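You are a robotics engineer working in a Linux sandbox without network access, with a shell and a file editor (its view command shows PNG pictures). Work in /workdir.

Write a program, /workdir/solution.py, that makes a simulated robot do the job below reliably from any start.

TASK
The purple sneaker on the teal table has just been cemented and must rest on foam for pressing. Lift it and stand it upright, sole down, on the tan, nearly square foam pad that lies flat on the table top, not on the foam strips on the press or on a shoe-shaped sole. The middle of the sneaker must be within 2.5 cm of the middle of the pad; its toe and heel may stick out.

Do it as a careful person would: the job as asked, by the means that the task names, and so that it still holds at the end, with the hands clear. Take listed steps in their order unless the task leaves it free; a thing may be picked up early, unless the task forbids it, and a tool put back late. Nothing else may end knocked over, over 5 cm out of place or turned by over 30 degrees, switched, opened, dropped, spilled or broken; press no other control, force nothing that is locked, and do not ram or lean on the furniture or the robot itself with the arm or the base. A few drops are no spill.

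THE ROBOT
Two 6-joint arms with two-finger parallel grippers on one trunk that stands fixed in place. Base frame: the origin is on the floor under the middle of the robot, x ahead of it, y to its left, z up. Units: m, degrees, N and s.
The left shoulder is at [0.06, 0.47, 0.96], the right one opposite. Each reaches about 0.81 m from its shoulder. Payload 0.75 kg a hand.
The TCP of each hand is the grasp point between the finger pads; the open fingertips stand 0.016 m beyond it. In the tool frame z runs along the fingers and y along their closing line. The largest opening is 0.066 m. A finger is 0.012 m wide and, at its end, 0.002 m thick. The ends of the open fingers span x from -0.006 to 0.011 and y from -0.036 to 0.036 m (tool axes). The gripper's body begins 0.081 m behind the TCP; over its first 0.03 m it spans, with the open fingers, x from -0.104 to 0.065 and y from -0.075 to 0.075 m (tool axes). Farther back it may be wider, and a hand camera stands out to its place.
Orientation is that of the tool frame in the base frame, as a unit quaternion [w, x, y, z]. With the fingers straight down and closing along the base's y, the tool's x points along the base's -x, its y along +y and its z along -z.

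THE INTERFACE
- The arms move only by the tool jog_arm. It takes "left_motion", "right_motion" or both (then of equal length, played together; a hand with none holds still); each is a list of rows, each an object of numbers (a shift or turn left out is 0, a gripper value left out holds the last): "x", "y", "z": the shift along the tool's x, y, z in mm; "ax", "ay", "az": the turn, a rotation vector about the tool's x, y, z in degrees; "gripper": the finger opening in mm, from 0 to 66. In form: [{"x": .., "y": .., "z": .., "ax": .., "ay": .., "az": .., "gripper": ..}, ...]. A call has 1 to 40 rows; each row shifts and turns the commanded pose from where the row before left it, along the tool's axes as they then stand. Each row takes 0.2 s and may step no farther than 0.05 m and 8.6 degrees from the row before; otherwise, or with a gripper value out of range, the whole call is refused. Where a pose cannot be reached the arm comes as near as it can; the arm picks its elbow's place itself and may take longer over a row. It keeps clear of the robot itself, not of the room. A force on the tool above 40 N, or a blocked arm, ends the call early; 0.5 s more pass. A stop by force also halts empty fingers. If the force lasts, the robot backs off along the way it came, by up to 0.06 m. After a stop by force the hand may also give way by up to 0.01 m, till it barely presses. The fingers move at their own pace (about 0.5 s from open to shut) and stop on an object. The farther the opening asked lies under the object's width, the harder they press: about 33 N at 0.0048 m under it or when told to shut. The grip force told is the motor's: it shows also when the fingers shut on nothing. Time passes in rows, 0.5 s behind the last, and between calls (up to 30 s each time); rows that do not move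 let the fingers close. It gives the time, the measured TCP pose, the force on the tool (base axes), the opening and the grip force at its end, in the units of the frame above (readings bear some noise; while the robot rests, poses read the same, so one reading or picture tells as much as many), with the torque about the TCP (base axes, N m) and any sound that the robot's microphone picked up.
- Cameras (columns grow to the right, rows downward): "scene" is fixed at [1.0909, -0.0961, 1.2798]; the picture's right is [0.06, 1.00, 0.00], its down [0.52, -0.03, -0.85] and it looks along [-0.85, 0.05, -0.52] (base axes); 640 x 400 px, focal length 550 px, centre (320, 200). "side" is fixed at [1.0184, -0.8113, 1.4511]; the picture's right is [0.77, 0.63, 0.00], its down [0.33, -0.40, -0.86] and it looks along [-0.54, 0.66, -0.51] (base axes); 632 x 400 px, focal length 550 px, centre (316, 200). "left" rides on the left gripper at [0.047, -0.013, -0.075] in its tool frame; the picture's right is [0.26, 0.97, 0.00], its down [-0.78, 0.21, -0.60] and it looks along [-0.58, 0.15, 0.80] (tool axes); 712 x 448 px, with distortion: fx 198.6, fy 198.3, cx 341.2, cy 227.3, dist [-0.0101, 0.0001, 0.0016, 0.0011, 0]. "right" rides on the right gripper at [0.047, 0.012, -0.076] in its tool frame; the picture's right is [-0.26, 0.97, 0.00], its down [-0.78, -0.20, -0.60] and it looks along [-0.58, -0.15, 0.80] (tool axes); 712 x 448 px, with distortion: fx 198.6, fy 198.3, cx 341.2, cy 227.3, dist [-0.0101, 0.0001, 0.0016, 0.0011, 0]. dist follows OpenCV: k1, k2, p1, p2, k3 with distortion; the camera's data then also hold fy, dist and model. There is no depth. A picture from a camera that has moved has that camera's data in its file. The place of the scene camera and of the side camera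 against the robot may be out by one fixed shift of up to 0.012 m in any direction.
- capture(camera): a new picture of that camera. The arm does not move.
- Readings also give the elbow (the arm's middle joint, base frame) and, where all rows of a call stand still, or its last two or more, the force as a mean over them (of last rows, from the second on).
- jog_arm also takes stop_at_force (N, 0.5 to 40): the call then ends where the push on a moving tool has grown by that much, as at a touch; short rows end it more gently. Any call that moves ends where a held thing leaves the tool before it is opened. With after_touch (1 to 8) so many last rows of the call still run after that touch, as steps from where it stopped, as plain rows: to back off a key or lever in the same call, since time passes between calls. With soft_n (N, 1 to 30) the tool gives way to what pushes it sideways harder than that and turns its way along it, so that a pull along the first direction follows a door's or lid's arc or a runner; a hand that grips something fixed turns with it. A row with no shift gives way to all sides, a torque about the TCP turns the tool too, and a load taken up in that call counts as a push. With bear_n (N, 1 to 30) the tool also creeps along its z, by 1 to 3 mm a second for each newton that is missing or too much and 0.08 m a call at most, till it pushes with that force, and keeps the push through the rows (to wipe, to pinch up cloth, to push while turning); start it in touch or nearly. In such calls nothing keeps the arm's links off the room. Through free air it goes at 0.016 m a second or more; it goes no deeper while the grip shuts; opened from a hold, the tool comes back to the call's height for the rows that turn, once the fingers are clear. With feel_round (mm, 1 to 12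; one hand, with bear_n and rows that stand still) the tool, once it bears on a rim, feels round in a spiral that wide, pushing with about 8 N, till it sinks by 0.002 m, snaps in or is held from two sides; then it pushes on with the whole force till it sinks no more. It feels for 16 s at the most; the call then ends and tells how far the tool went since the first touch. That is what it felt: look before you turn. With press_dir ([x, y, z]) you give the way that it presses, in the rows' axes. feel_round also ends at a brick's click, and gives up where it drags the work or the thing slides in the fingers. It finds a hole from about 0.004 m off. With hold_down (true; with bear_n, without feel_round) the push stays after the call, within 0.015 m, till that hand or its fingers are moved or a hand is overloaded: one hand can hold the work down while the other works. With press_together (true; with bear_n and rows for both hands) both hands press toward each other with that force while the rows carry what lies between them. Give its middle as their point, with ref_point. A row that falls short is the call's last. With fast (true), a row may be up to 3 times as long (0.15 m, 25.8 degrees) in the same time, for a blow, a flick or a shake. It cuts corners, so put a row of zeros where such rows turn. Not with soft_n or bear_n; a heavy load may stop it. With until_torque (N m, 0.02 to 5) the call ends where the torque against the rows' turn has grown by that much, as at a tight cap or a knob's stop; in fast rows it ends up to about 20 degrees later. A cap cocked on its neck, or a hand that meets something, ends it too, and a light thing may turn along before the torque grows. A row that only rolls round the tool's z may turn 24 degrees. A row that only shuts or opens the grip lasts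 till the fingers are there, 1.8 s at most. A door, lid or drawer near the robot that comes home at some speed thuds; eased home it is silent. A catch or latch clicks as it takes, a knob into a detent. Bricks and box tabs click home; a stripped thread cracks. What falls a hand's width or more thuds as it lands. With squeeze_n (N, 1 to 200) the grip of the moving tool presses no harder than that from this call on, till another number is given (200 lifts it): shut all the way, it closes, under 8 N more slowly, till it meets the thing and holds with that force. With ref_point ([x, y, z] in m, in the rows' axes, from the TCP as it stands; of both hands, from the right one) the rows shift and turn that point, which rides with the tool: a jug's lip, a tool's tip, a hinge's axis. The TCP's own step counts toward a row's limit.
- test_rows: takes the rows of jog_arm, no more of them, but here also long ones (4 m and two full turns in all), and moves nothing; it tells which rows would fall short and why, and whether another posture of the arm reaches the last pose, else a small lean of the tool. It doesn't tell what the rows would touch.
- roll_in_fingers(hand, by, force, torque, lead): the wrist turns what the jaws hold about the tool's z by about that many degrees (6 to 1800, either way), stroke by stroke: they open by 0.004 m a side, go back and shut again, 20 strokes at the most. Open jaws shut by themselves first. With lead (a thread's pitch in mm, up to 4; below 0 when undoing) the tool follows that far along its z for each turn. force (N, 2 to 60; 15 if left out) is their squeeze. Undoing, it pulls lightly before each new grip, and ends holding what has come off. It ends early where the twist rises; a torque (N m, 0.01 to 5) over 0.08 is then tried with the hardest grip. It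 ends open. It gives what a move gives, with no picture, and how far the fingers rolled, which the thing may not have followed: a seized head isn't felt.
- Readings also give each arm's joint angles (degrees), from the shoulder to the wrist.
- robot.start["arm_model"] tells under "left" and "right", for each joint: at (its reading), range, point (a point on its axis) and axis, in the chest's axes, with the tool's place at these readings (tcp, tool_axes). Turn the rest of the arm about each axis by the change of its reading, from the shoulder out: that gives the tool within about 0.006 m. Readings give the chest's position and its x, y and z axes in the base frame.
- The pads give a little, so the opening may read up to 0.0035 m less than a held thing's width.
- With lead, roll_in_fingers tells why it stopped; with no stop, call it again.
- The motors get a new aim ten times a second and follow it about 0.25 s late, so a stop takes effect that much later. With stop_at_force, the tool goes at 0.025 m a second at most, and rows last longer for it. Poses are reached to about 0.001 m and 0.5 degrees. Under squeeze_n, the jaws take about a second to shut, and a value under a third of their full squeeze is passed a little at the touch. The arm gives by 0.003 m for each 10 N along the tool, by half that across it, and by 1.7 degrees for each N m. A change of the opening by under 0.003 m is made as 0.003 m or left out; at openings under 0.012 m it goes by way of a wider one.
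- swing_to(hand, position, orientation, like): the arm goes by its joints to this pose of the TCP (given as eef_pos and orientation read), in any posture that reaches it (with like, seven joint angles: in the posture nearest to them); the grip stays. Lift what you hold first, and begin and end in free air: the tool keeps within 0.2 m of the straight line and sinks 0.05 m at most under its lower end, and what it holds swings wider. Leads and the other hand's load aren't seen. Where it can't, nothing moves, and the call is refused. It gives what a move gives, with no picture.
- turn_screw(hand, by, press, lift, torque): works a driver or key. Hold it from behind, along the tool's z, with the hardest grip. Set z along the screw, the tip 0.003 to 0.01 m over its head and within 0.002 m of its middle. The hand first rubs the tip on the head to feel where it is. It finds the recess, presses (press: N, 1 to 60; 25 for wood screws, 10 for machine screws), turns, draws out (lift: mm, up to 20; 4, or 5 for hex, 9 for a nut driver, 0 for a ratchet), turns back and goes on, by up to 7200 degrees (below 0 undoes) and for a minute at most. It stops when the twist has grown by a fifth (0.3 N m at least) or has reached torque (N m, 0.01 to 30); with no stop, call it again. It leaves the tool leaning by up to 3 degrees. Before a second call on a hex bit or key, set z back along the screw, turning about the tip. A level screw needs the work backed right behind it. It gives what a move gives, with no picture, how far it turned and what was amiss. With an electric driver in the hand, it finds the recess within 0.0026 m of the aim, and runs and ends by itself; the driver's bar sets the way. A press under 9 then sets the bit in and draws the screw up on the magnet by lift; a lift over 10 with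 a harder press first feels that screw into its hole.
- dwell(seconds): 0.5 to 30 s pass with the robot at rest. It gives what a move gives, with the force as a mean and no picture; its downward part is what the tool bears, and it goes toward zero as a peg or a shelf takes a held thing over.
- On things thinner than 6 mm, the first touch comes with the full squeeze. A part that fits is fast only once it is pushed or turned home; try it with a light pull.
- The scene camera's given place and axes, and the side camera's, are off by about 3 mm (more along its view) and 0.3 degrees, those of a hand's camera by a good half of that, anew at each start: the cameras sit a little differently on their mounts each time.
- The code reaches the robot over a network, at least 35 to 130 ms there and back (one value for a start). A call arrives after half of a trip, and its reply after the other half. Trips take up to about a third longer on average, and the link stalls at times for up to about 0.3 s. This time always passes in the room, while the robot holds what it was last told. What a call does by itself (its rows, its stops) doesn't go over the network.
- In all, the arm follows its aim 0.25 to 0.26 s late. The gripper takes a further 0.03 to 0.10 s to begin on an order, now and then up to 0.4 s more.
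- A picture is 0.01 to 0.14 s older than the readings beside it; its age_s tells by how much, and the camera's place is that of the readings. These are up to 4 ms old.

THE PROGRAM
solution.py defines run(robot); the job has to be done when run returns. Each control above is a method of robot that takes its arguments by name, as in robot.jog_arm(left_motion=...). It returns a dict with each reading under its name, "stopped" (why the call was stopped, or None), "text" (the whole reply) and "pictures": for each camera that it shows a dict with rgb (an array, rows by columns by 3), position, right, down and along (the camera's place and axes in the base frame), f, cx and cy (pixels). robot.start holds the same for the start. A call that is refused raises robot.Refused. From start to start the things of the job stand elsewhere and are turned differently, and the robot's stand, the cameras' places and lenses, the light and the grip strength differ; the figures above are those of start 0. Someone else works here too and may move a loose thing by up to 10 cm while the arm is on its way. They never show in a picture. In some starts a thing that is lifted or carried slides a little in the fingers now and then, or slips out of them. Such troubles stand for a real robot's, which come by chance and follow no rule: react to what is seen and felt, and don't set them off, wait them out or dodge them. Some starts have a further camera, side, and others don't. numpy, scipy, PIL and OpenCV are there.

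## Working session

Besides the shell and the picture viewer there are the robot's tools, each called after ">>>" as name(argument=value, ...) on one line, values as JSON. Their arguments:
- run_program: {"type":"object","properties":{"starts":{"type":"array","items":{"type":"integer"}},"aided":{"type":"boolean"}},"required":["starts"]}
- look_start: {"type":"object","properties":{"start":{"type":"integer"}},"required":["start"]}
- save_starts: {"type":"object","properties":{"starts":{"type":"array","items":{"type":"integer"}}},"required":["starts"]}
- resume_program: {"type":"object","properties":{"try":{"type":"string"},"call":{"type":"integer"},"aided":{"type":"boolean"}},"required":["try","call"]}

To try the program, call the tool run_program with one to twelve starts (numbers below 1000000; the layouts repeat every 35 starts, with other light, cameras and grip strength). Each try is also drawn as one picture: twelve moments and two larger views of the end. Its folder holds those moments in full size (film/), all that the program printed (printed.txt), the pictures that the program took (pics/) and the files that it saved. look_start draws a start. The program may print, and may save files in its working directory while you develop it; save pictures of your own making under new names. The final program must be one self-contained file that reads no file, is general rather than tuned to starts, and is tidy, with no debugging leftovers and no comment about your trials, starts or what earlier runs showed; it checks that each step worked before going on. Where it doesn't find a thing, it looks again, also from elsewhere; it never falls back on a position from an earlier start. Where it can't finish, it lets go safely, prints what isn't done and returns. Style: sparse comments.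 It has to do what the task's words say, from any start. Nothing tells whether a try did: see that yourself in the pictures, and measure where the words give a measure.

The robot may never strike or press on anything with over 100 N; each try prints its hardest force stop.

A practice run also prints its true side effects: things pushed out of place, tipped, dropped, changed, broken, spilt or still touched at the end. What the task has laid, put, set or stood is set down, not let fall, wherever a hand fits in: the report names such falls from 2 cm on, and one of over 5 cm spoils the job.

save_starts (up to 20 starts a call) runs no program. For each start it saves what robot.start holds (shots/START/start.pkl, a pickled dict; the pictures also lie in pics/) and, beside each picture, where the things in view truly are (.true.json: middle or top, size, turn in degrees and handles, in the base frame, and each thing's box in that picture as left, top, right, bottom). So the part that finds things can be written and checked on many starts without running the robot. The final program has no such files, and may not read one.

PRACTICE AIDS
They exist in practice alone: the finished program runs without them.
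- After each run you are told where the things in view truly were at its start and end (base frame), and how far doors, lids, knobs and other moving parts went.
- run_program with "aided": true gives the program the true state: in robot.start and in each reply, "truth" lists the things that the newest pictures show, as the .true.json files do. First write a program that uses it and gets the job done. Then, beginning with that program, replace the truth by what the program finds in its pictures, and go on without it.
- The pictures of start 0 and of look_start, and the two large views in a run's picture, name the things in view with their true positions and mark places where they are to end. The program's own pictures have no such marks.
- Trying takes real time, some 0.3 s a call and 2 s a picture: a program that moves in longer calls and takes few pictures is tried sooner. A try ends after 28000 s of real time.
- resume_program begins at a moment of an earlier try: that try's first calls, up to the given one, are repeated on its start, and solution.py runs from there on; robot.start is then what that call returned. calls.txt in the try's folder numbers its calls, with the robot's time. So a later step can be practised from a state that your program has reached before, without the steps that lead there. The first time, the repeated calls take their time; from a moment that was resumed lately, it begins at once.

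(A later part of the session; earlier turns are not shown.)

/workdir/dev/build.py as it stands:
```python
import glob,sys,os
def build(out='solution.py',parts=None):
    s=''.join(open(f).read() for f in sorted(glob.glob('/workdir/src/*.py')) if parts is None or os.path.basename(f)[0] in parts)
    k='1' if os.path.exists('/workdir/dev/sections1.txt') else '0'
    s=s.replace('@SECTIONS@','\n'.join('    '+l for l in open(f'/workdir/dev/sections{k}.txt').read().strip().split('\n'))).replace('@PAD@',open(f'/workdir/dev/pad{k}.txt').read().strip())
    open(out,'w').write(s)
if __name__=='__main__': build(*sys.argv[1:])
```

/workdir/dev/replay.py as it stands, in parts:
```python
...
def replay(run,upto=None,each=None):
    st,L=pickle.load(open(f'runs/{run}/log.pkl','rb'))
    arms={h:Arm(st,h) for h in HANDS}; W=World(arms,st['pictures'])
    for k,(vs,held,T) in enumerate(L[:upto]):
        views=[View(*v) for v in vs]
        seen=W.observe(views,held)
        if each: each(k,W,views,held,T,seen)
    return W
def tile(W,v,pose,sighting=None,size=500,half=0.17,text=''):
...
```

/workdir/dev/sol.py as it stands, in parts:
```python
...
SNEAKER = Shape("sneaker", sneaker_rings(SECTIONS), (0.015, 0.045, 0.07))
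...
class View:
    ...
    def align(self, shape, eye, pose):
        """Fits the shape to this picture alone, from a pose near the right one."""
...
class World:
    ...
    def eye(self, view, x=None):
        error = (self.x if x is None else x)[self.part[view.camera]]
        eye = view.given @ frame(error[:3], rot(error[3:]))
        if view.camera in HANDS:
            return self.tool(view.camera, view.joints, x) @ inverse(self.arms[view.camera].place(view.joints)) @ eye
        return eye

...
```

```bash
cd /workdir && cat dev/debug.py dev/replay.py dev/sum.py dev/mk.sh; ls runs
```

```text
# ---- development logging
import pickle as _pk
np.set_printoptions(precision=1, suppress=True, linewidth=220)
_T = {}
def _note(rep):
    t = rep.get('truth')
    if t:
        for e in (t.get('things', t) if isinstance(t, dict) else t):
            if 'purple' in e['name']: _T[SNEAKER] = e
            if e['name'] == 'foam pad': _T[PAD] = e
class _Spy:
    def __init__(s, r): s.r, s.start, s.Refused = r, r.start, r.Refused
    def capture(s, **k):
        rep = s.r.capture(**k); _note(rep); return rep
    def __getattr__(s, n): return getattr(s.r, n)
_jog = Hand.jog
def jog(self, rows, **o):
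    ok = _jog(self, rows, **o); r = self.job.readings; n = self.name
    g = rows[0].get('gripper')
    print(f"  t{r['time']:.1f} {n} rows {len(rows)} {o or ''} {'' if g is None else 'grip %d' % g} F {r[n+'_ft_force']} w {r[n+'_gripper_width']} f {r[n+'_grasp_force']}", r['stopped'] or '', [l[:200] for l in r['text'].split('\n') if 'short' in l or 'sound' in l or 'thud' in l] or '')
    return ok
Hand.jog = jog
def _wrapmove(name):
    f = getattr(Hand, name)
    def g(self, goal, **o):
        ok = f(self, goal, **o)
        print(f"     {name} to {np.round(goal[:3,3]*1000)} err {(self.pose[:3,3]-goal[:3,3])*1000} {apart(self.pose,goal)[1]:.1f}deg")
        return ok
    setattr(Hand, name, g)
_wrapmove('slide'); _wrapmove('swing')
_fuse = World.fuse
def fuse(self, sightings, tolerance):
    self.report = (0, []); fresh = bool(sightings) and self.covariance[self.part[sightings[0].shape.name].start, self.part[sightings[0].shape.name].start] > 0.005
    ok = _fuse(self, sightings, tolerance)
    if sightings: print('     fuse', sightings[0].shape.name, ok, {s.view.camera: round(float(s.quality), 2) for s in sightings}, 'u %.0f' % self.report[0], np.array(self.report[1]), 'RESET' if fresh else '')
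    return ok
World.fuse = fuse
_LOG = []
_obs = World.observe
def observe(self, views, held=None):
    _LOG.append(([(v.camera, v.picture, v.joints) for v in views], held, {k.name: v for k, v in _T.items()}))
    seen = _obs(self, views, held); o = 'LOOK ' + ('held ' if held is not None else '') + str([seen[PAD], seen[SNEAKER]])
    for sh in (PAD, SNEAKER):
        if sh in self.anchors:
            p = self.pose(sh); c = carried(p, np.array([0, 0, 0.049 if sh is SNEAKER else 0.006]))
            o += f' | {sh.name} {p[:3,3]*1000} yaw {yaw_of(p):.1f} tilt {tilt_of(p):.1f}'
            if sh in _T: t = _T[sh]; o += f" ERR {(c-t['centre'])*1000} {wrap(yaw_of(p)-t['yaw']):.1f} truetilt {t.get('tilt')}"
    print(o); return seen
World.observe = observe
_plan = plan
def plan(world, ps):
    r = _plan(world, ps)
    if r: h, g, c = ps[r[0]]; print(f'PLAN {h} wall {g[1,3]} turned {g[1,1]<0} lean {180-tilt_of(g):.0f} -> {r[1][:2,3]*1000} yaw {yaw_of(r[1]):.0f} final {r[2]}')
    return r
_sd = Job.set_down
def set_down(self, hand):
    print('SET DOWN grip', self.grip[:3, 3] * 1000); return _sd(self, hand)
_look = Job.look
def look(self, holder=None):
    r = _look(self, holder)
    if holder is not None:
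        p = self.world.pose(SNEAKER)
        print(f'HELD {len(_LOG)-1} {holder.name} grip', self.grip[:3, 3] * 1000, 'toe down %.1f roll %.1f' % (-np.degrees(np.arcsin(p[2, 0])), np.degrees(np.arcsin(p[2, 1]))), 'sag %.0f' % (1000 * self.sag()), 'low %.0f' % (1000 * (self.footing(holder.pose)[2, 3] - self.world.table)), 'w', self.readings[holder.name + '_gripper_width'], self.readings[holder.name + '_grasp_force'], *(('TRUE tilt', _T[SNEAKER]['tilt'], 'rise', round(1000 * (_T[SNEAKER]['centre'][2] - 0.759))) if SNEAKER in _T else ()))
    return r
Job.look = look
Job.set_down = set_down
_run = run
def run(robot):
    import sys, io
    out, sys.stdout = sys.stdout, io.StringIO()
    try: _run(_Spy(robot))
    finally:
        text, sys.stdout = sys.stdout.getvalue(), out
        open('debug.txt', 'w').write(text)
        print('\n'.join(l for l in text.split('\n') if l.startswith(('PLAN', 'Try', 'Done', 'Not', 'TRIAL'))))
        _pk.dump(({k: v for k, v in robot.start.items() if k != 'truth'}, _LOG), open('log.pkl', 'wb'))
import sys,pickle; sys.path.insert(0,'dev')
import build; build.build('dev/sol.py','abcdef')
from sol import *
np.set_printoptions(precision=1,suppress=True,linewidth=220)
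def replay(run,upto=None,each=None):
    st,L=pickle.load(open(f'runs/{run}/log.pkl','rb'))
    arms={h:Arm(st,h) for h in HANDS}; W=World(arms,st['pictures'])
    for k,(vs,held,T) in enumerate(L[:upto]):
        views=[View(*v) for v in vs]
        seen=W.observe(views,held)
        if each: each(k,W,views,held,T,seen)
    return W
def tile(W,v,pose,sighting=None,size=500,half=0.17,text=''):
    to=inverse(W.eye(v)); c=carried(to@pose,np.array([0,0,.05])); u=v.project(c); r=half*v.picture['f']/c[2]; s=size/2/r
    M=np.array([[s,0,size/2-(u[0]-.5)*s],[0,s,size/2-(u[1]-.5)*s]])
    im=cv2.warpAffine(v.picture['rgb'][:,:,::-1],M,(size,size),flags=cv2.INTER_CUBIC); im=(255*(im/255.)**0.65).astype(np.uint8)
    m=SNEAKER.paint(np.zeros((size,size),np.uint8),(v.project(carried(to@pose,SNEAKER.rings))-u)*s+size/2)
    cv2.drawContours(im,cv2.findContours(m,cv2.RETR_EXTERNAL,cv2.CHAIN_APPROX_NONE)[0],-1,(0,0,255),1)
    if sighting:
        for p in sighting.pixels: cv2.circle(im,tuple(np.round((p-u)*s+size/2).astype(int)),2,(0,255,255),-1)
    cv2.putText(im,text,(4,16),0,.55,(0,255,0),2); return im
if __name__=='__main__':
    ims=[]
    for a in sys.argv[1:]:
        run,ks=a.split(':'); ks=[int(k) for k in ks.split(',')]
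        def each(k,W,views,held,T,seen):
            if k not in ks: return
            pose=W.pose(SNEAKER)
            for v in views[:3]:
                s=v.align(SNEAKER,W.eye(v),pose)
                if s: d=inverse(pose)@s.pose; print(run,k,v.camera,'q %.2f'%s.quality,'own fit vs fused',d[:3,3]*1000,turn_of(d))
                ims.append(tile(W,v,pose,s,text=f'{run} {k} {v.camera}'))
            while len(ims)%3: ims.append(0*ims[0])
        replay(run,max(ks)+1,each)
    cv2.imwrite('dev/t.png',np.vstack([np.hstack(ims[k:k+3]) for k in range(0,len(ims),3)]))
import sys,glob,re,pickle
import numpy as np
for d in sorted(glob.glob(f'runs/{sys.argv[1]}_*'),key=lambda d:int(d.split('start')[1])):
    L=open(d+'/debug.txt').read().split('\n')
    errs=[[float(v) for v in m.split()] for l in L if l.startswith('LOOK') for m in re.findall(r'ERR \[([^\]]*)\]',l)]
    looks=[l for l in L if l.startswith('LOOK')]
    pe=[np.abs([float(v) for v in re.findall(r'ERR \[([^\]]*)\]',l)[0].split()]).max() for l in looks if 'ERR' in l]
    se=[np.abs([float(v) for v in re.findall(r'ERR \[([^\]]*)\]',l)[1].split()]).max() for l in looks if l.count('ERR')>1]
    held=[l for l in L if l.startswith('HELD')]
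    tilt=[int(m) for l in held for m in re.findall(r'TRUE tilt (\d+)',l)] or [-1]
    rise=[int(m) for l in held for m in re.findall(r'rise (-?\d+)',l)] or [-1]
    unseen=sum('False' in l[:26] for l in looks)
    print(d, 'looks',len(looks),'unseen',unseen,'maxerr pad %.0f sn %.0f'%(max(pe or [-1]),max(se or [-1])),'tilt',max(tilt),'rise',max(rise),'stops',sum('stopped' in l for l in L),'short',sum('short' in l for l in L),'grip',held[0].split(' w ')[1].split()[1] if held else None,'|',[l[14:44] for l in L if l.startswith('Try')],L[-2][:4],L[-2][-24:-16])
cd /workdir; python3 dev/build.py; [ "$1" = clean ] || cat dev/debug.py >> solution.py; python3 -c "import solution"
003_start8
004_start8
005_start8
006_start12
007_start1
007_start34
008_start34
008_start8
009_start12
009_start8
010_start34
010_start8
011_start8
012_start3
012_start8
013_start0
013_start1
013_start12
013_start24
013_start34
013_start8
014_start35
014_start37
014_start38
014_start39
014_start40
014_start41
014_start42
014_start44
014_start46
014_start51
014_start53
014_start54
```

```bash
cd /workdir && export OMP_NUM_THREADS=1 OPENBLAS_NUM_THREADS=1 && python3 dev/sum.py 014; grep -n -E "LOOK|HELD|fuse|PLAN|Try|SET|grip" runs/014_start44/debug.txt | cut -c1-260 | head -90
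```

```text
runs/014_start35 looks 13 unseen 0 maxerr pad 6 sn 8 tilt 2 rise 51 stops 0 short 0 grip 27.6 | [] Done d, 6 mm 
runs/014_start37 looks 28 unseen 0 maxerr pad 8 sn 14 tilt 13 rise 45 stops 1 short 0 grip 33.0 | ['the sneaker has slid in the fi'] Done d, 5 mm 
runs/014_start38 looks 34 unseen 3 maxerr pad 8 sn 10 tilt 7 rise 49 stops 3 short 0 grip 30.9 | [] Done d, 2 mm 
runs/014_start39 looks 14 unseen 0 maxerr pad 6 sn 4 tilt 6 rise 41 stops 1 short 0 grip 32.4 | [] Done d, 5 mm 
runs/014_start40 looks 13 unseen 0 maxerr pad 5 sn 11 tilt 5 rise 46 stops 1 short 0 grip 26.2 | [] Done d, 6 mm 
runs/014_start41 looks 21 unseen 0 maxerr pad 5 sn 9 tilt 3 rise 48 stops 1 short 0 grip 22.5 | [] Done d, 5 mm 
runs/014_start42 looks 13 unseen 0 maxerr pad 8 sn 8 tilt 8 rise 39 stops 0 short 0 grip 23.2 | [] Done d, 7 mm 
runs/014_start44 looks 13 unseen 0 maxerr pad 5 sn 25 tilt 5 rise 69 stops 2 short 0 grip 32.8 | [] Done d, 1 mm 
runs/014_start46 looks 22 unseen 1 maxerr pad 7 sn 10 tilt 6 rise 44 stops 2 short 0 grip 33.4 | [] Done d, 7 mm 
runs/014_start51 looks 15 unseen 0 maxerr pad 9 sn 8 tilt 1 rise 46 stops 0 short 0 grip 30.4 | [] Done d, 5 mm 
runs/014_start53 looks 24 unseen 0 maxerr pad 4 sn 8 tilt 4 rise 49 stops 0 short 0 grip 32.7 | [] Done d, 4 mm 
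runs/014_start54 looks 39 unseen 0 maxerr pad 5 sn 8 tilt 6 rise 50 stops 3 short 0 grip 29.2 | ['the sneaker has slid in the fi', 'the sneaker has slid in the fi', 'the sneaker has slid in the fi'] Done d, 1 mm 
5:     fuse pad True {'scene': 0.61, 'right': 0.95, 'left': 0.88, 'side': 0.66} u 10 [3.9 3.2 3.3 6.1] RESET
6:     fuse sneaker True {'scene': 1.0, 'right': 0.99, 'left': 0.95, 'side': 0.92} u 6 [ 3.3  4.4 12.5  7.3] RESET
7:LOOK [True, True] | pad [261.1  84.5 708.1] yaw -67.7 tilt 0.3 ERR [-0.9 -2.5 -1.9] 0.3 truetilt 0 | sneaker [ 324.3 -249.2  707.9] yaw 90.1 tilt 0.3 ERR [-0.8 -4.4 -2.1] 0.1 truetilt 0
8:PLAN right wall -0.033 turned False lean 11 -> [261.1  84.5] yaw 90 final True
13:     fuse pad True {'scene': 0.64, 'right': 0.65, 'left': 0.92, 'side': 0.72} u 6 [3.7 2.9 4.7 6.9] 
14:     fuse sneaker True {'scene': 1.0, 'left': 0.88, 'side': 0.89} u 2 [ 3.9 10.7  8.9] 
15:LOOK [True, True] | pad [261.4  84.6 708.4] yaw -68.0 tilt 0.5 ERR [-0.7 -2.5 -1.6] 0.0 truetilt 0 | sneaker [ 323.5 -249.4  708.1] yaw 89.9 tilt 0.3 ERR [-1.7 -4.6 -1.9] -0.1 truetilt 0
18:     fuse pad True {'scene': 0.68, 'right': 0.62, 'left': 0.9, 'side': 0.72} u 3 [3.7 2.  3.8 7.2] 
19:     fuse sneaker True {'scene': 0.89, 'left': 0.74, 'side': 0.84} u 1 [3.9 9.8 8.1] 
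20:LOOK [True, True] | pad [262.   84.1 707.9] yaw -68.0 tilt 0.5 ERR [-0.1 -3.  -2.1] -0.0 truetilt 0 | sneaker [ 323.4 -250.   707.7] yaw 89.8 tilt 0.4 ERR [-1.8 -5.2 -2.3] -0.2 truetilt 0
21:  t26.9 right rows 1  grip 40 F [-0.1, -1.5, 5.4] w 0.0399 f 0.0  
32:  t34.6 right rows 1  grip 0 F [5.9, 0.9, 0.5] w 0.0042 f 32.8  
33:     fuse pad True {'scene': 0.63, 'left': 0.9, 'side': 0.72} u 1 [3.  3.5 7. ] 
34:     fuse sneaker True {'scene': 0.57, 'left': 0.45, 'side': 0.55} u 10 [20.4 19.7] 
35:     fuse sneaker True {'scene': 0.62, 'left': 0.54, 'side': 0.6} u 10 [19.7 20.5] 
36:LOOK held [True, True] | pad [263.   83.6 708.8] yaw -68.1 tilt 0.6 ERR [ 1.  -3.4 -1.2] -0.1 truetilt 0 | sneaker [ 317.8 -255.   688.4] yaw 92.7 tilt 5.2 ERR [ -7.2 -18.6 -24.8] 2.7 truetilt 4
37:HELD 3 right grip [-35.  -33.   70.7] toe down 5.1 roll 1.3 sag 9 low -27 w 0.0042 32.8 TRUE tilt 4 rise 3
42:     fuse pad True {'scene': 0.66, 'left': 0.84, 'side': 0.72} u 2 [3.  4.3 7.6] 
43:     fuse sneaker True {'scene': 0.62, 'left': 0.64, 'side': 0.64} u 49 [14.4 91.   7.1] 
44:     fuse sneaker True {'scene': 0.56, 'left': 0.58, 'side': 0.65} u 41 [12.9 89.   6.2] 
45:LOOK held [True, True] | pad [264.3  83.8 710.5] yaw -68.1 tilt 0.7 ERR [ 2.2 -3.3  0.5] -0.1 truetilt 0 | sneaker [ 325.9 -245.6  775.6] yaw 91.7 tilt 3.0 ERR [ -2.6 -10.6  -3.5] -0.3 truetilt 5
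46:HELD 4 right grip [-38.  -33.   48.9] toe down 2.4 roll -1.7 sag 3 low 65 w 0.0038 32.8 TRUE tilt 5 rise 69
47:PLAN right wall -0.033 turned False lean 11 -> [264.3  83.8] yaw 92 final True
52:     fuse pad True {'scene': 0.46, 'left': 0.67, 'side': 0.65} u 2 [1.5 5.  6.2] 
53:     fuse sneaker True {'scene': 0.6, 'left': 0.56, 'side': 0.68} u 30 [12.9 94.6  9.8] 
54:     fuse sneaker True {'scene': 0.59, 'left': 0.54, 'side': 0.69} u 27 [12.  94.3  9.9] 
55:LOOK held [True, True] | pad [264.7  84.2 711.6] yaw -68.3 tilt 0.7 ERR [ 2.7 -2.9  1.6] -0.3 truetilt 0 | sneaker [ 308.4 -138.3  756. ] yaw 92.2 tilt 4.5 ERR [-0.6 -5.   0.8] 0.2 truetilt 5
56:HELD 5 right grip [-43.5 -33.   44.1] toe down 2.9 roll -3.4 sag 3 low 45 w 0.0038 32.6 TRUE tilt 5 rise 45
59:     fuse pad True {'scene': 0.42, 'left': 0.54, 'side': 0.56} u 1 [1.3 2.3 4.1] 
60:     fuse sneaker True {'scene': 0.57, 'left': 0.57, 'side': 0.56} u 30 [ 9.  86.6  9.6] 
61:     fuse sneaker True {'scene': 0.57, 'left': 0.58, 'side': 0.56} u 30 [ 9.  86.8  9.6] 
62:LOOK held [True, True] | pad [265.3  84.3 712.2] yaw -68.4 tilt 0.7 ERR [ 3.2 -2.8  2.2] -0.4 truetilt 0 | sneaker [296.4 -95.4 750.7] yaw 91.9 tilt 3.1 ERR [ 1.3 -4.9  0.7] -0.1 truetilt 5
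63:HELD 6 right grip [-43.1 -33.   45.7] toe down 2.9 roll -1.1 sag 3 low 38 w 0.0038 33.2 TRUE tilt 5 rise 40
68:     fuse pad True {'scene': 0.4, 'left': 0.56, 'side': 0.56} u 0 [1.1 2.  3.7] 
69:     fuse sneaker True {'scene': 0.61, 'left': 0.59, 'side': 0.6} u 1 [5.7 4.3] 
70:     fuse sneaker True {'scene': 0.62, 'left': 0.6, 'side': 0.62} u 1 [5.5 3.7] 
71:LOOK held [True, True] | pad [265.7  84.2 712.5] yaw -68.5 tilt 0.8 ERR [ 3.7 -2.9  2.5] -0.5 truetilt 0 | sneaker [285.  -45.5 749.5] yaw 93.9 tilt 4.6 ERR [-0.2 -2.6 -1.6] 1.9 truetilt 4
72:HELD 7 right grip [-46.2 -33.   49.1] toe down 4.4 roll 1.3 sag 8 low 32 w 0.0038 33.2 TRUE tilt 4 rise 41
75:     fuse pad True {'scene': 0.52, 'left': 0.5, 'side': 0.56} u 0 [1.8 1.8 3.5] 
76:     fuse sneaker True {'scene': 0.59, 'left': 0.58, 'side': 0.6} u 31 [ 8.1 85.5  8.2] 
77:     fuse sneaker True {'scene': 0.59, 'left': 0.53, 'side': 0.6} u 28 [ 8.  82.2  8.1] 
78:LOOK held [True, True] | pad [265.8  84.1 712.6] yaw -68.5 tilt 0.8 ERR [ 3.7 -2.9  2.6] -0.5 truetilt 0 | sneaker [282.1   4.1 756.8] yaw 89.8 tilt 3.7 ERR [ 2.4 -4.8  1.7] -0.2 truetilt 4
79:HELD 8 right grip [-43.1 -33.   44.8] toe down 3.6 roll -0.9 sag 4 low 42 w 0.0038 32.7 TRUE tilt 4 rise 45
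84:     fuse pad True {'scene': 0.5, 'left': 0.53, 'side': 0.49} u 1 [1.7 2.  3.2] 
85:     fuse sneaker True {'scene': 0.54, 'left': 0.41, 'side': 0.54} u 35 [ 7.1 84.5 10.9] 
86:     fuse sneaker True {'scene': 0.55, 'left': 0.42, 'side': 0.55} u 32 [ 7.  82.6 11.6] 
87:LOOK held [True, True] | pad [265.9  83.8 712.7] yaw -68.5 tilt 0.8 ERR [ 3.9 -3.2  2.7] -0.5 truetilt 0 | sneaker [274.6  54.2 749.3] yaw 92.0 tilt 5.7 ERR [ 3.8 -3.7 -2. ] 0.0 truetilt 4
88:HELD 9 right grip [-43.7 -33.   46.6] toe down 3.7 roll -4.3 sag 5 low 36 w 0.0038 33.2 TRUE tilt 4 rise 41
91:     fuse pad True {'scene': 0.47, 'left': 0.45, 'side': 0.49} u 0 [2.  1.9 3.1] 
92:     fuse sneaker True {'scene': 0.55, 'left': 0.4, 'side': 0.55} u 36 [ 6.7 80.3  7.4] 
93:     fuse sneaker True {'scene': 0.54, 'left': 0.42, 'side': 0.55} u 34 [ 6.7 78.6  7.4] 
94:LOOK held [True, True] | pad [266.   83.7 712.8] yaw -68.4 tilt 0.8 ERR [ 3.9 -3.4  2.8] -0.4 truetilt 0 | sneaker [267.5  82.8 751.5] yaw 91.9 tilt 2.7 ERR [ 4.  -3.9 -1.6] -0.1 truetilt 4
95:HELD 10 right grip [-42.7 -33.   49.8] toe down 2.6 roll 0.6 sag 4 low 37 w 0.0038 33.0 TRUE tilt 4 rise 43
96:SET DOWN grip [-42.7 -33.   49.8]
105:     fuse pad True {'scene': 0.44, 'left': 0.48, 'side': 0.44} u 0 [2.3 2.2 2.7] 
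106:     fuse sneaker True {'scene': 0.62, 'left': 0.4, 'side': 0.6} u 29 [10.9 68.5  7. ] 
107:     fuse sneaker True {'scene': 0.63, 'left': 0.38, 'side': 0.62} u 25 [12.5 78.4  8.2] 
108:LOOK held [True, True] | pad [266.2  83.8 712.7] yaw -68.4 tilt 0.8 ERR [ 4.2 -3.3  4.7] -0.4 truetilt 1 | sneaker [269.9  80.2 725.1] yaw 92.0 tilt 2.9 ERR [ 4.1 -4.1  0. ] -0.0 truetilt 4
109:HELD 11 right grip [-42.7 -33.   46.2] toe down 2.0 roll -2.1 sag 2 low 13 w 0.0038 32.9 TRUE tilt 4 rise 15
110:  t71.8 right rows 1  grip 40 F [0.2, -1.3, 4.7] w 0.0399 f 0.0  
113:  t75.6 right rows 1  grip 66 F [10.2, 24.0, -0.1] w 0.0661 f 0.2  
118:     fuse pad True {'scene': 0.33, 'right': 0.52, 'left': 0.46, 'side': 0.42} u 1 [0.7 1.9 2.1 3.7] 
119:     fuse sneaker True {'scene': 0.64, 'right': 0.73, 'left': 0.68, 'side': 0.59} u 11 [ 4.2  8.4 11.1  7.8] RESET
120:LOOK [True, True] | pad [265.3  84.4 713.4] yaw -68.4 tilt 0.8 ERR [ 4.3 -3.7  3.4] -0.4 truetilt 0 | sneaker [265.1  85.2 724.8] yaw 91.7 tilt 1.1 ERR [ 2.9 -2.8  2.8] -0.3 truetilt 0
```

```bash
cd /workdir && grep -n -E "LOOK|HELD|PLAN|Try|SET" runs/014_start38/debug.txt | cut -c1-260 | head -90; cat dev/build.py
```

```text
5:     fuse pad True {'scene': 0.85, 'right': 0.95, 'left': 0.74, 'side': 0.86} u 3 [1.5 1.2 2.4 1.7] RESET
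6:     fuse sneaker True {'right': 0.92, 'left': 0.89, 'side': 0.52} u 5 [3.2 9.9 2.8] RESET
7:LOOK [True, True] | pad [321.  304.9 712.4] yaw 150.9 tilt 0.4 ERR [-4.   5.9  2.4] -0.1 truetilt 0 | sneaker [ 282.9 -224.9  712.5] yaw 90.6 tilt 0.2 ERR [0.8 3.2 2.5] 0.6 truetilt 0
8:PLAN right wall -0.033 turned False lean 11 -> [300.  40.] yaw 91 final False
15:LOOK [True, True] | pad [320.6 306.3 711.1] yaw 150.9 tilt 0.4 ERR [-4.4  7.4  1.1] -0.1 truetilt 0 | sneaker [ 281.1 -225.1  711. ] yaw 90.4 tilt 0.0 ERR [-0.9  2.9  1. ] 0.4 truetilt 0
20:LOOK [True, True] | pad [320.  306.5 710.8] yaw 150.9 tilt 0.5 ERR [-5.   7.6  0.8] -0.1 truetilt 0 | sneaker [ 280.6 -225.4  710.6] yaw 90.3 tilt 0.1 ERR [-1.4  2.6  0.6] 0.3 truetilt 0
32:LOOK held [True, True] | pad [319.9 306.3 710.8] yaw 151.0 tilt 0.5 ERR [-5.1  7.4  0.8] -0.0 truetilt 0 | sneaker [ 282.3 -223.3  713.6] yaw 89.4 tilt 2.4 ERR [2.5 1.7 2.6] -0.6 truetilt 0
33:HELD 3 right grip [-35.2 -33.   46.6] toe down -1.3 roll -2.1 sag 2 low 1 w 0.0041 30.9 TRUE tilt 0 rise 1
41:LOOK held [True, True] | pad [320.4 306.6 710.9] yaw 150.9 tilt 0.5 ERR [-4.6  7.7  0.9] -0.1 truetilt 0 | sneaker [ 282.6 -227.1  747.4] yaw 91.4 tilt 6.6 ERR [-1.  -1.3 -4.9] 0.4 truetilt 1
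42:HELD 4 right grip [-32.3 -33.   49.7] toe down 1.1 roll -6.5 sag -0 low 41 w 0.0039 30.9 TRUE tilt 1 rise 42
43:PLAN right wall -0.033 turned False lean 11 -> [320.  40.] yaw 91 final False
53:LOOK held [True, True] | pad [320.6 306.3 710.7] yaw 150.9 tilt 0.5 ERR [-4.4  7.4  0.7] -0.1 truetilt 0 | sneaker [303.7 -71.5 751.9] yaw 90.9 tilt 4.2 ERR [-0.9  2.7 -0.2] -0.1 truetilt 2
54:HELD 5 right grip [-36.3 -33.   47.6] toe down 0.3 roll -4.2 sag -0 low 44 w 0.0039 30.7 TRUE tilt 2 rise 42
62:LOOK held [True, True] | pad [320.7 306.3 711.1] yaw 150.9 tilt 0.5 ERR [-4.3  7.4  1.1] -0.1 truetilt 0 | sneaker [323.8  42.9 752. ] yaw 91.4 tilt 1.3 ERR [-1.3  5.8  1. ] 0.4 truetilt 1
63:HELD 6 right grip [-39.  -33.   49.9] toe down -0.1 roll -1.3 sag 0 low 41 w 0.0039 30.9 TRUE tilt 1 rise 41
64:SET DOWN grip [-39.  -33.   49.9]
76:LOOK held [True, True] | pad [320.6 306.2 711.4] yaw 151.0 tilt 0.5 ERR [-4.4  7.3  1.4] -0.0 truetilt 0 | sneaker [329.2  45.  712. ] yaw 91.4 tilt 4.9 ERR [-2.   4.6  0.9] 0.4 truetilt 1
77:HELD 7 right grip [-37.8 -33.   46.5] toe down -0.3 roll -4.9 sag -0 low 3 w 0.0041 30.7 TRUE tilt 1 rise 1
83:     fuse sneaker True {'right': 0.83, 'left': 0.88, 'side': 0.73} u 4 [4.5 6.6 4.4] RESET
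84:LOOK [True, True] | pad [320.9 305.1 711.6] yaw 150.9 tilt 0.6 ERR [-4.1  6.1  1.6] -0.1 truetilt 0 | sneaker [324.4  46.4 711. ] yaw 91.0 tilt 0.7 ERR [-2.3  4.9  0.9] 0.0 truetilt 0
85:PLAN left wall 0.028 turned True lean 4 -> [320.9 305.1] yaw 91 final True
94:LOOK [True, True] | pad [321.1 305.2 712.3] yaw 151.0 tilt 0.6 ERR [-4.   6.3  2.3] -0.0 truetilt 0 | sneaker [324.   46.2 711.9] yaw 91.0 tilt 1.1 ERR [-2.1  4.7  1.8] -0.0 truetilt 0
98:     fuse sneaker True {'scene': 0.63, 'right': 0.85, 'left': 0.6, 'side': 0.48} u 3 [6.3 8.7 1.7 2.1] RESET
99:LOOK [True, True] | pad [320.7 305.4 712.4] yaw 151.0 tilt 0.6 ERR [-4.3  6.5  2.4] 0.0 truetilt 0 | sneaker [276.3 -24.9 712.3] yaw 93.8 tilt 0.1 ERR [-1.6  4.   2.3] -0.2 truetilt 0
102:PLAN right wall -0.033 turned False lean 11 -> [320.  40.] yaw 94 final False
109:LOOK [True, True] | pad [320.3 305.7 712.4] yaw 151.0 tilt 0.6 ERR [-4.8  6.7  2.4] -0.0 truetilt 0 | sneaker [275.5 -24.4 711.4] yaw 93.8 tilt 0.1 ERR [-2.5  4.5  1.4] -0.2 truetilt 0
114:LOOK [True, True] | pad [320.3 305.8 712.2] yaw 151.0 tilt 0.6 ERR [-4.8  6.9  2.2] -0.0 truetilt 0 | sneaker [275.5 -24.2 711.1] yaw 93.9 tilt 0.1 ERR [-2.4  4.7  1.1] -0.1 truetilt 0
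128:LOOK held [True, True] | pad [320.3 305.7 712.3] yaw 151.0 tilt 0.6 ERR [-4.8  6.8  2.3] -0.0 truetilt 0 | sneaker [276.9 -19.3 717.6] yaw 93.0 tilt 0.4 ERR [-0.9  5.   4.6] 2.0 truetilt 4
129:HELD 13 right grip [-36.2 -33.   47.1] toe down 0.3 roll 0.3 sag -0 low 7 w 0.0046 31.4 TRUE tilt 4 rise 3
139:LOOK held [True, False] | pad [320.3 305.6 712.2] yaw 151.0 tilt 0.6 ERR [-4.7  6.7  2.1] -0.0 truetilt 0 | sneaker [278.  -18.8 755.5] yaw 92.7 tilt 0.6 ERR [0.1 5.6 4.5] -0.3 truetilt 5
140:HELD 14 right grip [-36.2 -33.   47.1] toe down 0.6 roll 0.1 sag -0 low 45 w 0.0044 30.8 TRUE tilt 5 rise 41
146:LOOK held [True, True] | pad [320.5 305.6 712.4] yaw 151.0 tilt 0.6 ERR [-4.6  6.6  2.4] -0.0 truetilt 0 | sneaker [275.3 -20.1 751.4] yaw 91.6 tilt 3.0 ERR [-0.6  3.5  0.3] -1.4 truetilt 5
147:HELD 15 right grip [-32.4 -33.   54.1] toe down -1.8 roll 2.4 sag 2 low 34 w 0.0044 31.6 TRUE tilt 5 rise 41
148:PLAN right wall -0.033 turned False lean 11 -> [320.  40.] yaw 92 final False
156:LOOK held [True, False] | pad [320.6 305.6 712.5] yaw 151.0 tilt 0.6 ERR [-4.4  6.6  2.5] 0.0 truetilt 0 | sneaker [319.2  38.1 758.5] yaw 92.0 tilt 1.2 ERR [ 1.   3.  -0.5] -1.0 truetilt 4
157:HELD 16 right grip [-32.4 -33.   54.1] toe down -1.2 roll -0.3 sag 2 low 44 w 0.0041 31.2 TRUE tilt 4 rise 49
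163:LOOK held [True, False] | pad [320.7 305.6 712.8] yaw 151.0 tilt 0.6 ERR [-4.4  6.6  2.8] -0.0 truetilt 0 | sneaker [319.1  38.  758. ] yaw 92.0 tilt 1.2 ERR [ 1.  4. -1.] -1.0 truetilt 4
164:HELD 17 right grip [-32.4 -33.   54.1] toe down -1.1 roll -0.2 sag 2 low 44 w 0.0044 31.3 TRUE tilt 4 rise 49
170:LOOK held [True, True] | pad [320.4 305.6 713. ] yaw 151.0 tilt 0.6 ERR [-4.7  6.6  3. ] 0.0 truetilt 0 | sneaker [320.4  36.  763. ] yaw 94.5 tilt 3.0 ERR [-0.2  3.4  4. ] 0.5 truetilt 4
171:HELD 18 right grip [-33.4 -33.   46.6] toe down 0.7 roll -3.0 sag -1 low 53 w 0.0044 31.3 TRUE tilt 4 rise 49
172:SET DOWN grip [-33.4 -33.   46.6]
180:LOOK held [True, True] | pad [320.2 305.6 713.2] yaw 151.0 tilt 0.6 ERR [-4.8  6.6  3.2] -0.0 truetilt 0 | sneaker [321.7  39.1 719.2] yaw 94.8 tilt 3.8 ERR [-0.5  4.5  5.1] 0.8 truetilt 4
181:HELD 19 right grip [-34.9 -33.   43.9] toe down 0.7 roll -3.7 sag 1 low 10 w 0.0041 31.3 TRUE tilt 4 rise 4
189:LOOK held [True, True] | pad [320.1 305.5 713.5] yaw 151.0 tilt 0.6 ERR [-5.   6.6  3.5] -0.0 truetilt 0 | sneaker [324.1  44.3 718.4] yaw 95.1 tilt 3.7 ERR [-1.1  5.3  5.2] 1.1 truetilt 4
190:HELD 20 right grip [-36.3 -33.   44.2] toe down 0.4 roll -3.7 sag 1 low 8 w 0.0041 31.0 TRUE tilt 4 rise 3
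196:     fuse sneaker True {'right': 0.89, 'left': 0.85, 'side': 0.68} u 3 [4.2 7.5 3.1] RESET
197:LOOK [True, True] | pad [320.1 305.2 713.8] yaw 151.0 tilt 0.6 ERR [-4.9  6.3  3.8] -0.0 truetilt 0 | sneaker [311.8  40.8 712.9] yaw 90.7 tilt 0.8 ERR [-1.6  5.4  2.9] -0.3 truetilt 0
198:PLAN left wall 0.028 turned True lean 4 -> [320.1 305.2] yaw 91 final True
207:LOOK [True, True] | pad [320.2 305.6 714. ] yaw 151.0 tilt 0.5 ERR [-4.8  6.7  4. ] -0.0 truetilt 0 | sneaker [311.   40.6 713.2] yaw 90.6 tilt 1.3 ERR [-2.   5.1  3.2] -0.4 truetilt 0
212:LOOK [True, True] | pad [320.  305.8 713.8] yaw 151.0 tilt 0.5 ERR [-5.1  6.8  3.8] 0.0 truetilt 0 | sneaker [310.9  40.2 713.2] yaw 90.6 tilt 1.2 ERR [-2.1  4.7  3.2] -0.4 truetilt 0
224:LOOK held [True, True] | pad [320.  305.8 713.7] yaw 151.0 tilt 0.5 ERR [-5.1  6.9  3.7] -0.0 truetilt 0 | sneaker [307.7  39.4 719.4] yaw 96.0 tilt 2.4 ERR [-4.7  3.9  9.4] 1.0 truetilt 1
225:HELD 24 left grip [-42.1  28.   44.1] toe down 1.9 roll -1.5 sag 3 low 4 w 0.0044 30.9 TRUE tilt 1 rise 0
233:LOOK held [True, True] | pad [320.  305.8 713.6] yaw 151.0 tilt 0.5 ERR [-5.   6.8  3.6] -0.0 truetilt 0 | sneaker [309.4  37.5 752.2] yaw 94.9 tilt 6.8 ERR [-6.4  3.1  6.8] -1.1 truetilt 3
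234:HELD 25 left grip [-42.7  28.   52. ] toe down 1.2 roll -6.7 sag -0 low 37 w 0.0044 31.3 TRUE tilt 3 rise 35
235:PLAN left wall 0.028 turned True lean 4 -> [320.  305.8] yaw 95 final True
241:LOOK held [True, True] | pad [320.  305.6 713.7] yaw 151.0 tilt 0.5 ERR [-5.1  6.7  3.7] -0.0 truetilt 0 | sneaker [311.3  88.6 754.4] yaw 95.8 tilt 7.1 ERR [-6.8  5.9  3. ] -1.2 truetilt 6
242:HELD 26 left grip [-46.   28.   55.4] toe down 4.5 roll -5.5 sag 6 low 35 w 0.0044 30.9 TRUE tilt 6 rise 41
248:LOOK held [True, True] | pad [320.1 305.6 713.8] yaw 151.0 tilt 0.5 ERR [-5.   6.7  3.8] -0.0 truetilt 0 | sneaker [316.3 137.4 762.7] yaw 95.9 tilt 8.8 ERR [-4.4  3.7  7.2] -1.1 truetilt 5
249:HELD 27 left grip [-43.7  28.   51.8] toe down 4.8 roll -7.4 sag 8 low 42 w 0.0044 31.5 TRUE tilt 5 rise 45
257:LOOK held [True, True] | pad [320.1 305.6 714. ] yaw 151.0 tilt 0.5 ERR [-5.   6.7  4. ] 0.0 truetilt 0 | sneaker [316.9 187.7 758.3] yaw 95.5 tilt 9.7 ERR [-5.1  4.1  6.6] -0.5 truetilt 6
258:HELD 28 left grip [-44.1  28.   52.1] toe down 6.0 roll -7.6 sag 10 low 35 w 0.0044 31.0 TRUE tilt 6 rise 41
264:LOOK held [True, True] | pad [320.1 305.5 714.3] yaw 151.1 tilt 0.5 ERR [-5.   6.6  4.3] 0.1 truetilt 0 | sneaker [320.3 238.8 756.5] yaw 93.9 tilt 8.0 ERR [-5.   5.1  6.1] -1.1 truetilt 6
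265:HELD 29 left grip [-45.7  28.   51.3] toe down 5.5 roll -5.8 sag 9 low 35 w 0.0044 31.4 TRUE tilt 6 rise 40
273:LOOK held [True, True] | pad [320.2 305.5 714.4] yaw 151.0 tilt 0.5 ERR [-4.8  6.5  4.4] 0.0 truetilt 0 | sneaker [324.9 286.1 759.4] yaw 95.3 tilt 9.9 ERR [-4.1  2.7  8.7] -0.7 truetilt 6
274:HELD 30 left grip [-42.3  28.   50.2] toe down 6.1 roll -7.7 sag 10 low 36 w 0.0044 31.0 TRUE tilt 6 rise 40
282:LOOK held [True, True] | pad [320.3 305.6 714.5] yaw 151.0 tilt 0.5 ERR [-4.7  6.7  4.5] 0.0 truetilt 0 | sneaker [323.9 305.  757.7] yaw 94.7 tilt 10.4 ERR [-4.6  2.8  7.9] -0.3 truetilt 7
283:HELD 31 left grip [-43.5  28.   50.7] toe down 6.3 roll -8.2 sag 10 low 33 w 0.0044 31.5 TRUE tilt 7 rise 39
284:SET DOWN grip [-43.5  28.   50.7]
296:LOOK held [True, True] | pad [320.1 305.8 714.4] yaw 151.0 tilt 0.5 ERR [-4.9  6.8  5.4] 0.0 truetilt 0 | sneaker [322.2 303.6 730.1] yaw 95.1 tilt 5.6 ERR [-5.5  3.9  9.8] 0.1 truetilt 1
297:HELD 32 left grip [-44.3  28.   46.1] toe down 0.8 roll -5.5 sag -0 low 15 w 0.0046 30.5 TRUE tilt 1 rise 10
307:     fuse sneaker True {'scene': 0.71, 'right': 0.62, 'left': 0.72, 'side': 0.55} u 5 [18.8 11.6 12.   8.5] RESET
308:LOOK [True, True] | pad [319.8 305.1 714.1] yaw 151.0 tilt 0.5 ERR [-5.2  6.2  4.1] 0.0 truetilt 0 | sneaker [320.  307.1 725.1] yaw 95.9 tilt 3.0 ERR [-4.1  4.5  3.1] 0.9 truetilt 0
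import glob,sys,os
def build(out='solution.py',parts=None):
    s=''.join(open(f).read() for f in sorted(glob.glob('/workdir/src/*.py')) if parts is None or os.path.basename(f)[0] in parts)
    k='1' if os.path.exists('/workdir/dev/sections1.txt') else '0'
    s=s.replace('@SECTIONS@','\n'.join('    '+l for l in open(f'/workdir/dev/sections{k}.txt').read().strip().split('\n'))).replace('@PAD@',open(f'/workdir/dev/pad{k}.txt').read().strip())
    open(out,'w').write(s)
if __name__=='__main__': build(*sys.argv[1:])
```

```bash
cd /workdir && export OMP_NUM_THREADS=1 OPENBLAS_NUM_THREADS=1 && cat > dev/t_held.py <<'EOF'
import sys; sys.path.insert(0,'dev')
from replay import *
ims=[]
run=sys.argv[1]; ks=[int(k) for k in sys.argv[2].split(',')]; cam=sys.argv[3]
def each(k,W,views,held,T,seen):
    if k not in ks: return
    pose=W.pose(SNEAKER)
    for v in views:
        if v.camera!=cam: continue
        s=v.align(SNEAKER,W.eye(v),pose)
        print(k,'eye',W.eye(v)[:3,3]*1000,'given',v.given[:3,3]*1000,T.get('sneaker'))
        ims.append(tile(W,v,pose,s,size=600,text=f'{run} {k} {v.camera} fused'))
        ims.append(tile(W,v,s.pose if s else pose,s,size=600,text='own'))
        ims.append(cv2.resize(v.picture['rgb'][:,:,::-1],(953,600)))
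replay(run,max(ks)+1,each)
cv2.imwrite('dev/t.png',np.vstack([np.hstack(ims[k:k+3]) for k in range(0,len(ims),3)]))
EOF
python3 dev/t_held.py 014_start44 4,8 left
```

```text
4 eye [ 284.7   59.7 1085.3] given [ 282.6   67.6 1080.3] {'name': 'freshly cemented purple sneaker', 'centre': [0.327, -0.233, 0.828], 'size': [0.269, 0.101, 0.098], 'yaw': 92.0, 'tilt': 5, 'foot_top_z': [0.771, 0.884]}
8 eye [ 252.8  271.4 1097. ] given [ 245.9  279.9 1089.7] {'name': 'freshly cemented purple sneaker', 'centre': [0.279, 0.012, 0.804], 'size': [0.269, 0.101, 0.098], 'yaw': 90.0, 'tilt': 4, 'foot_top_z': [0.746, 0.863]}
```

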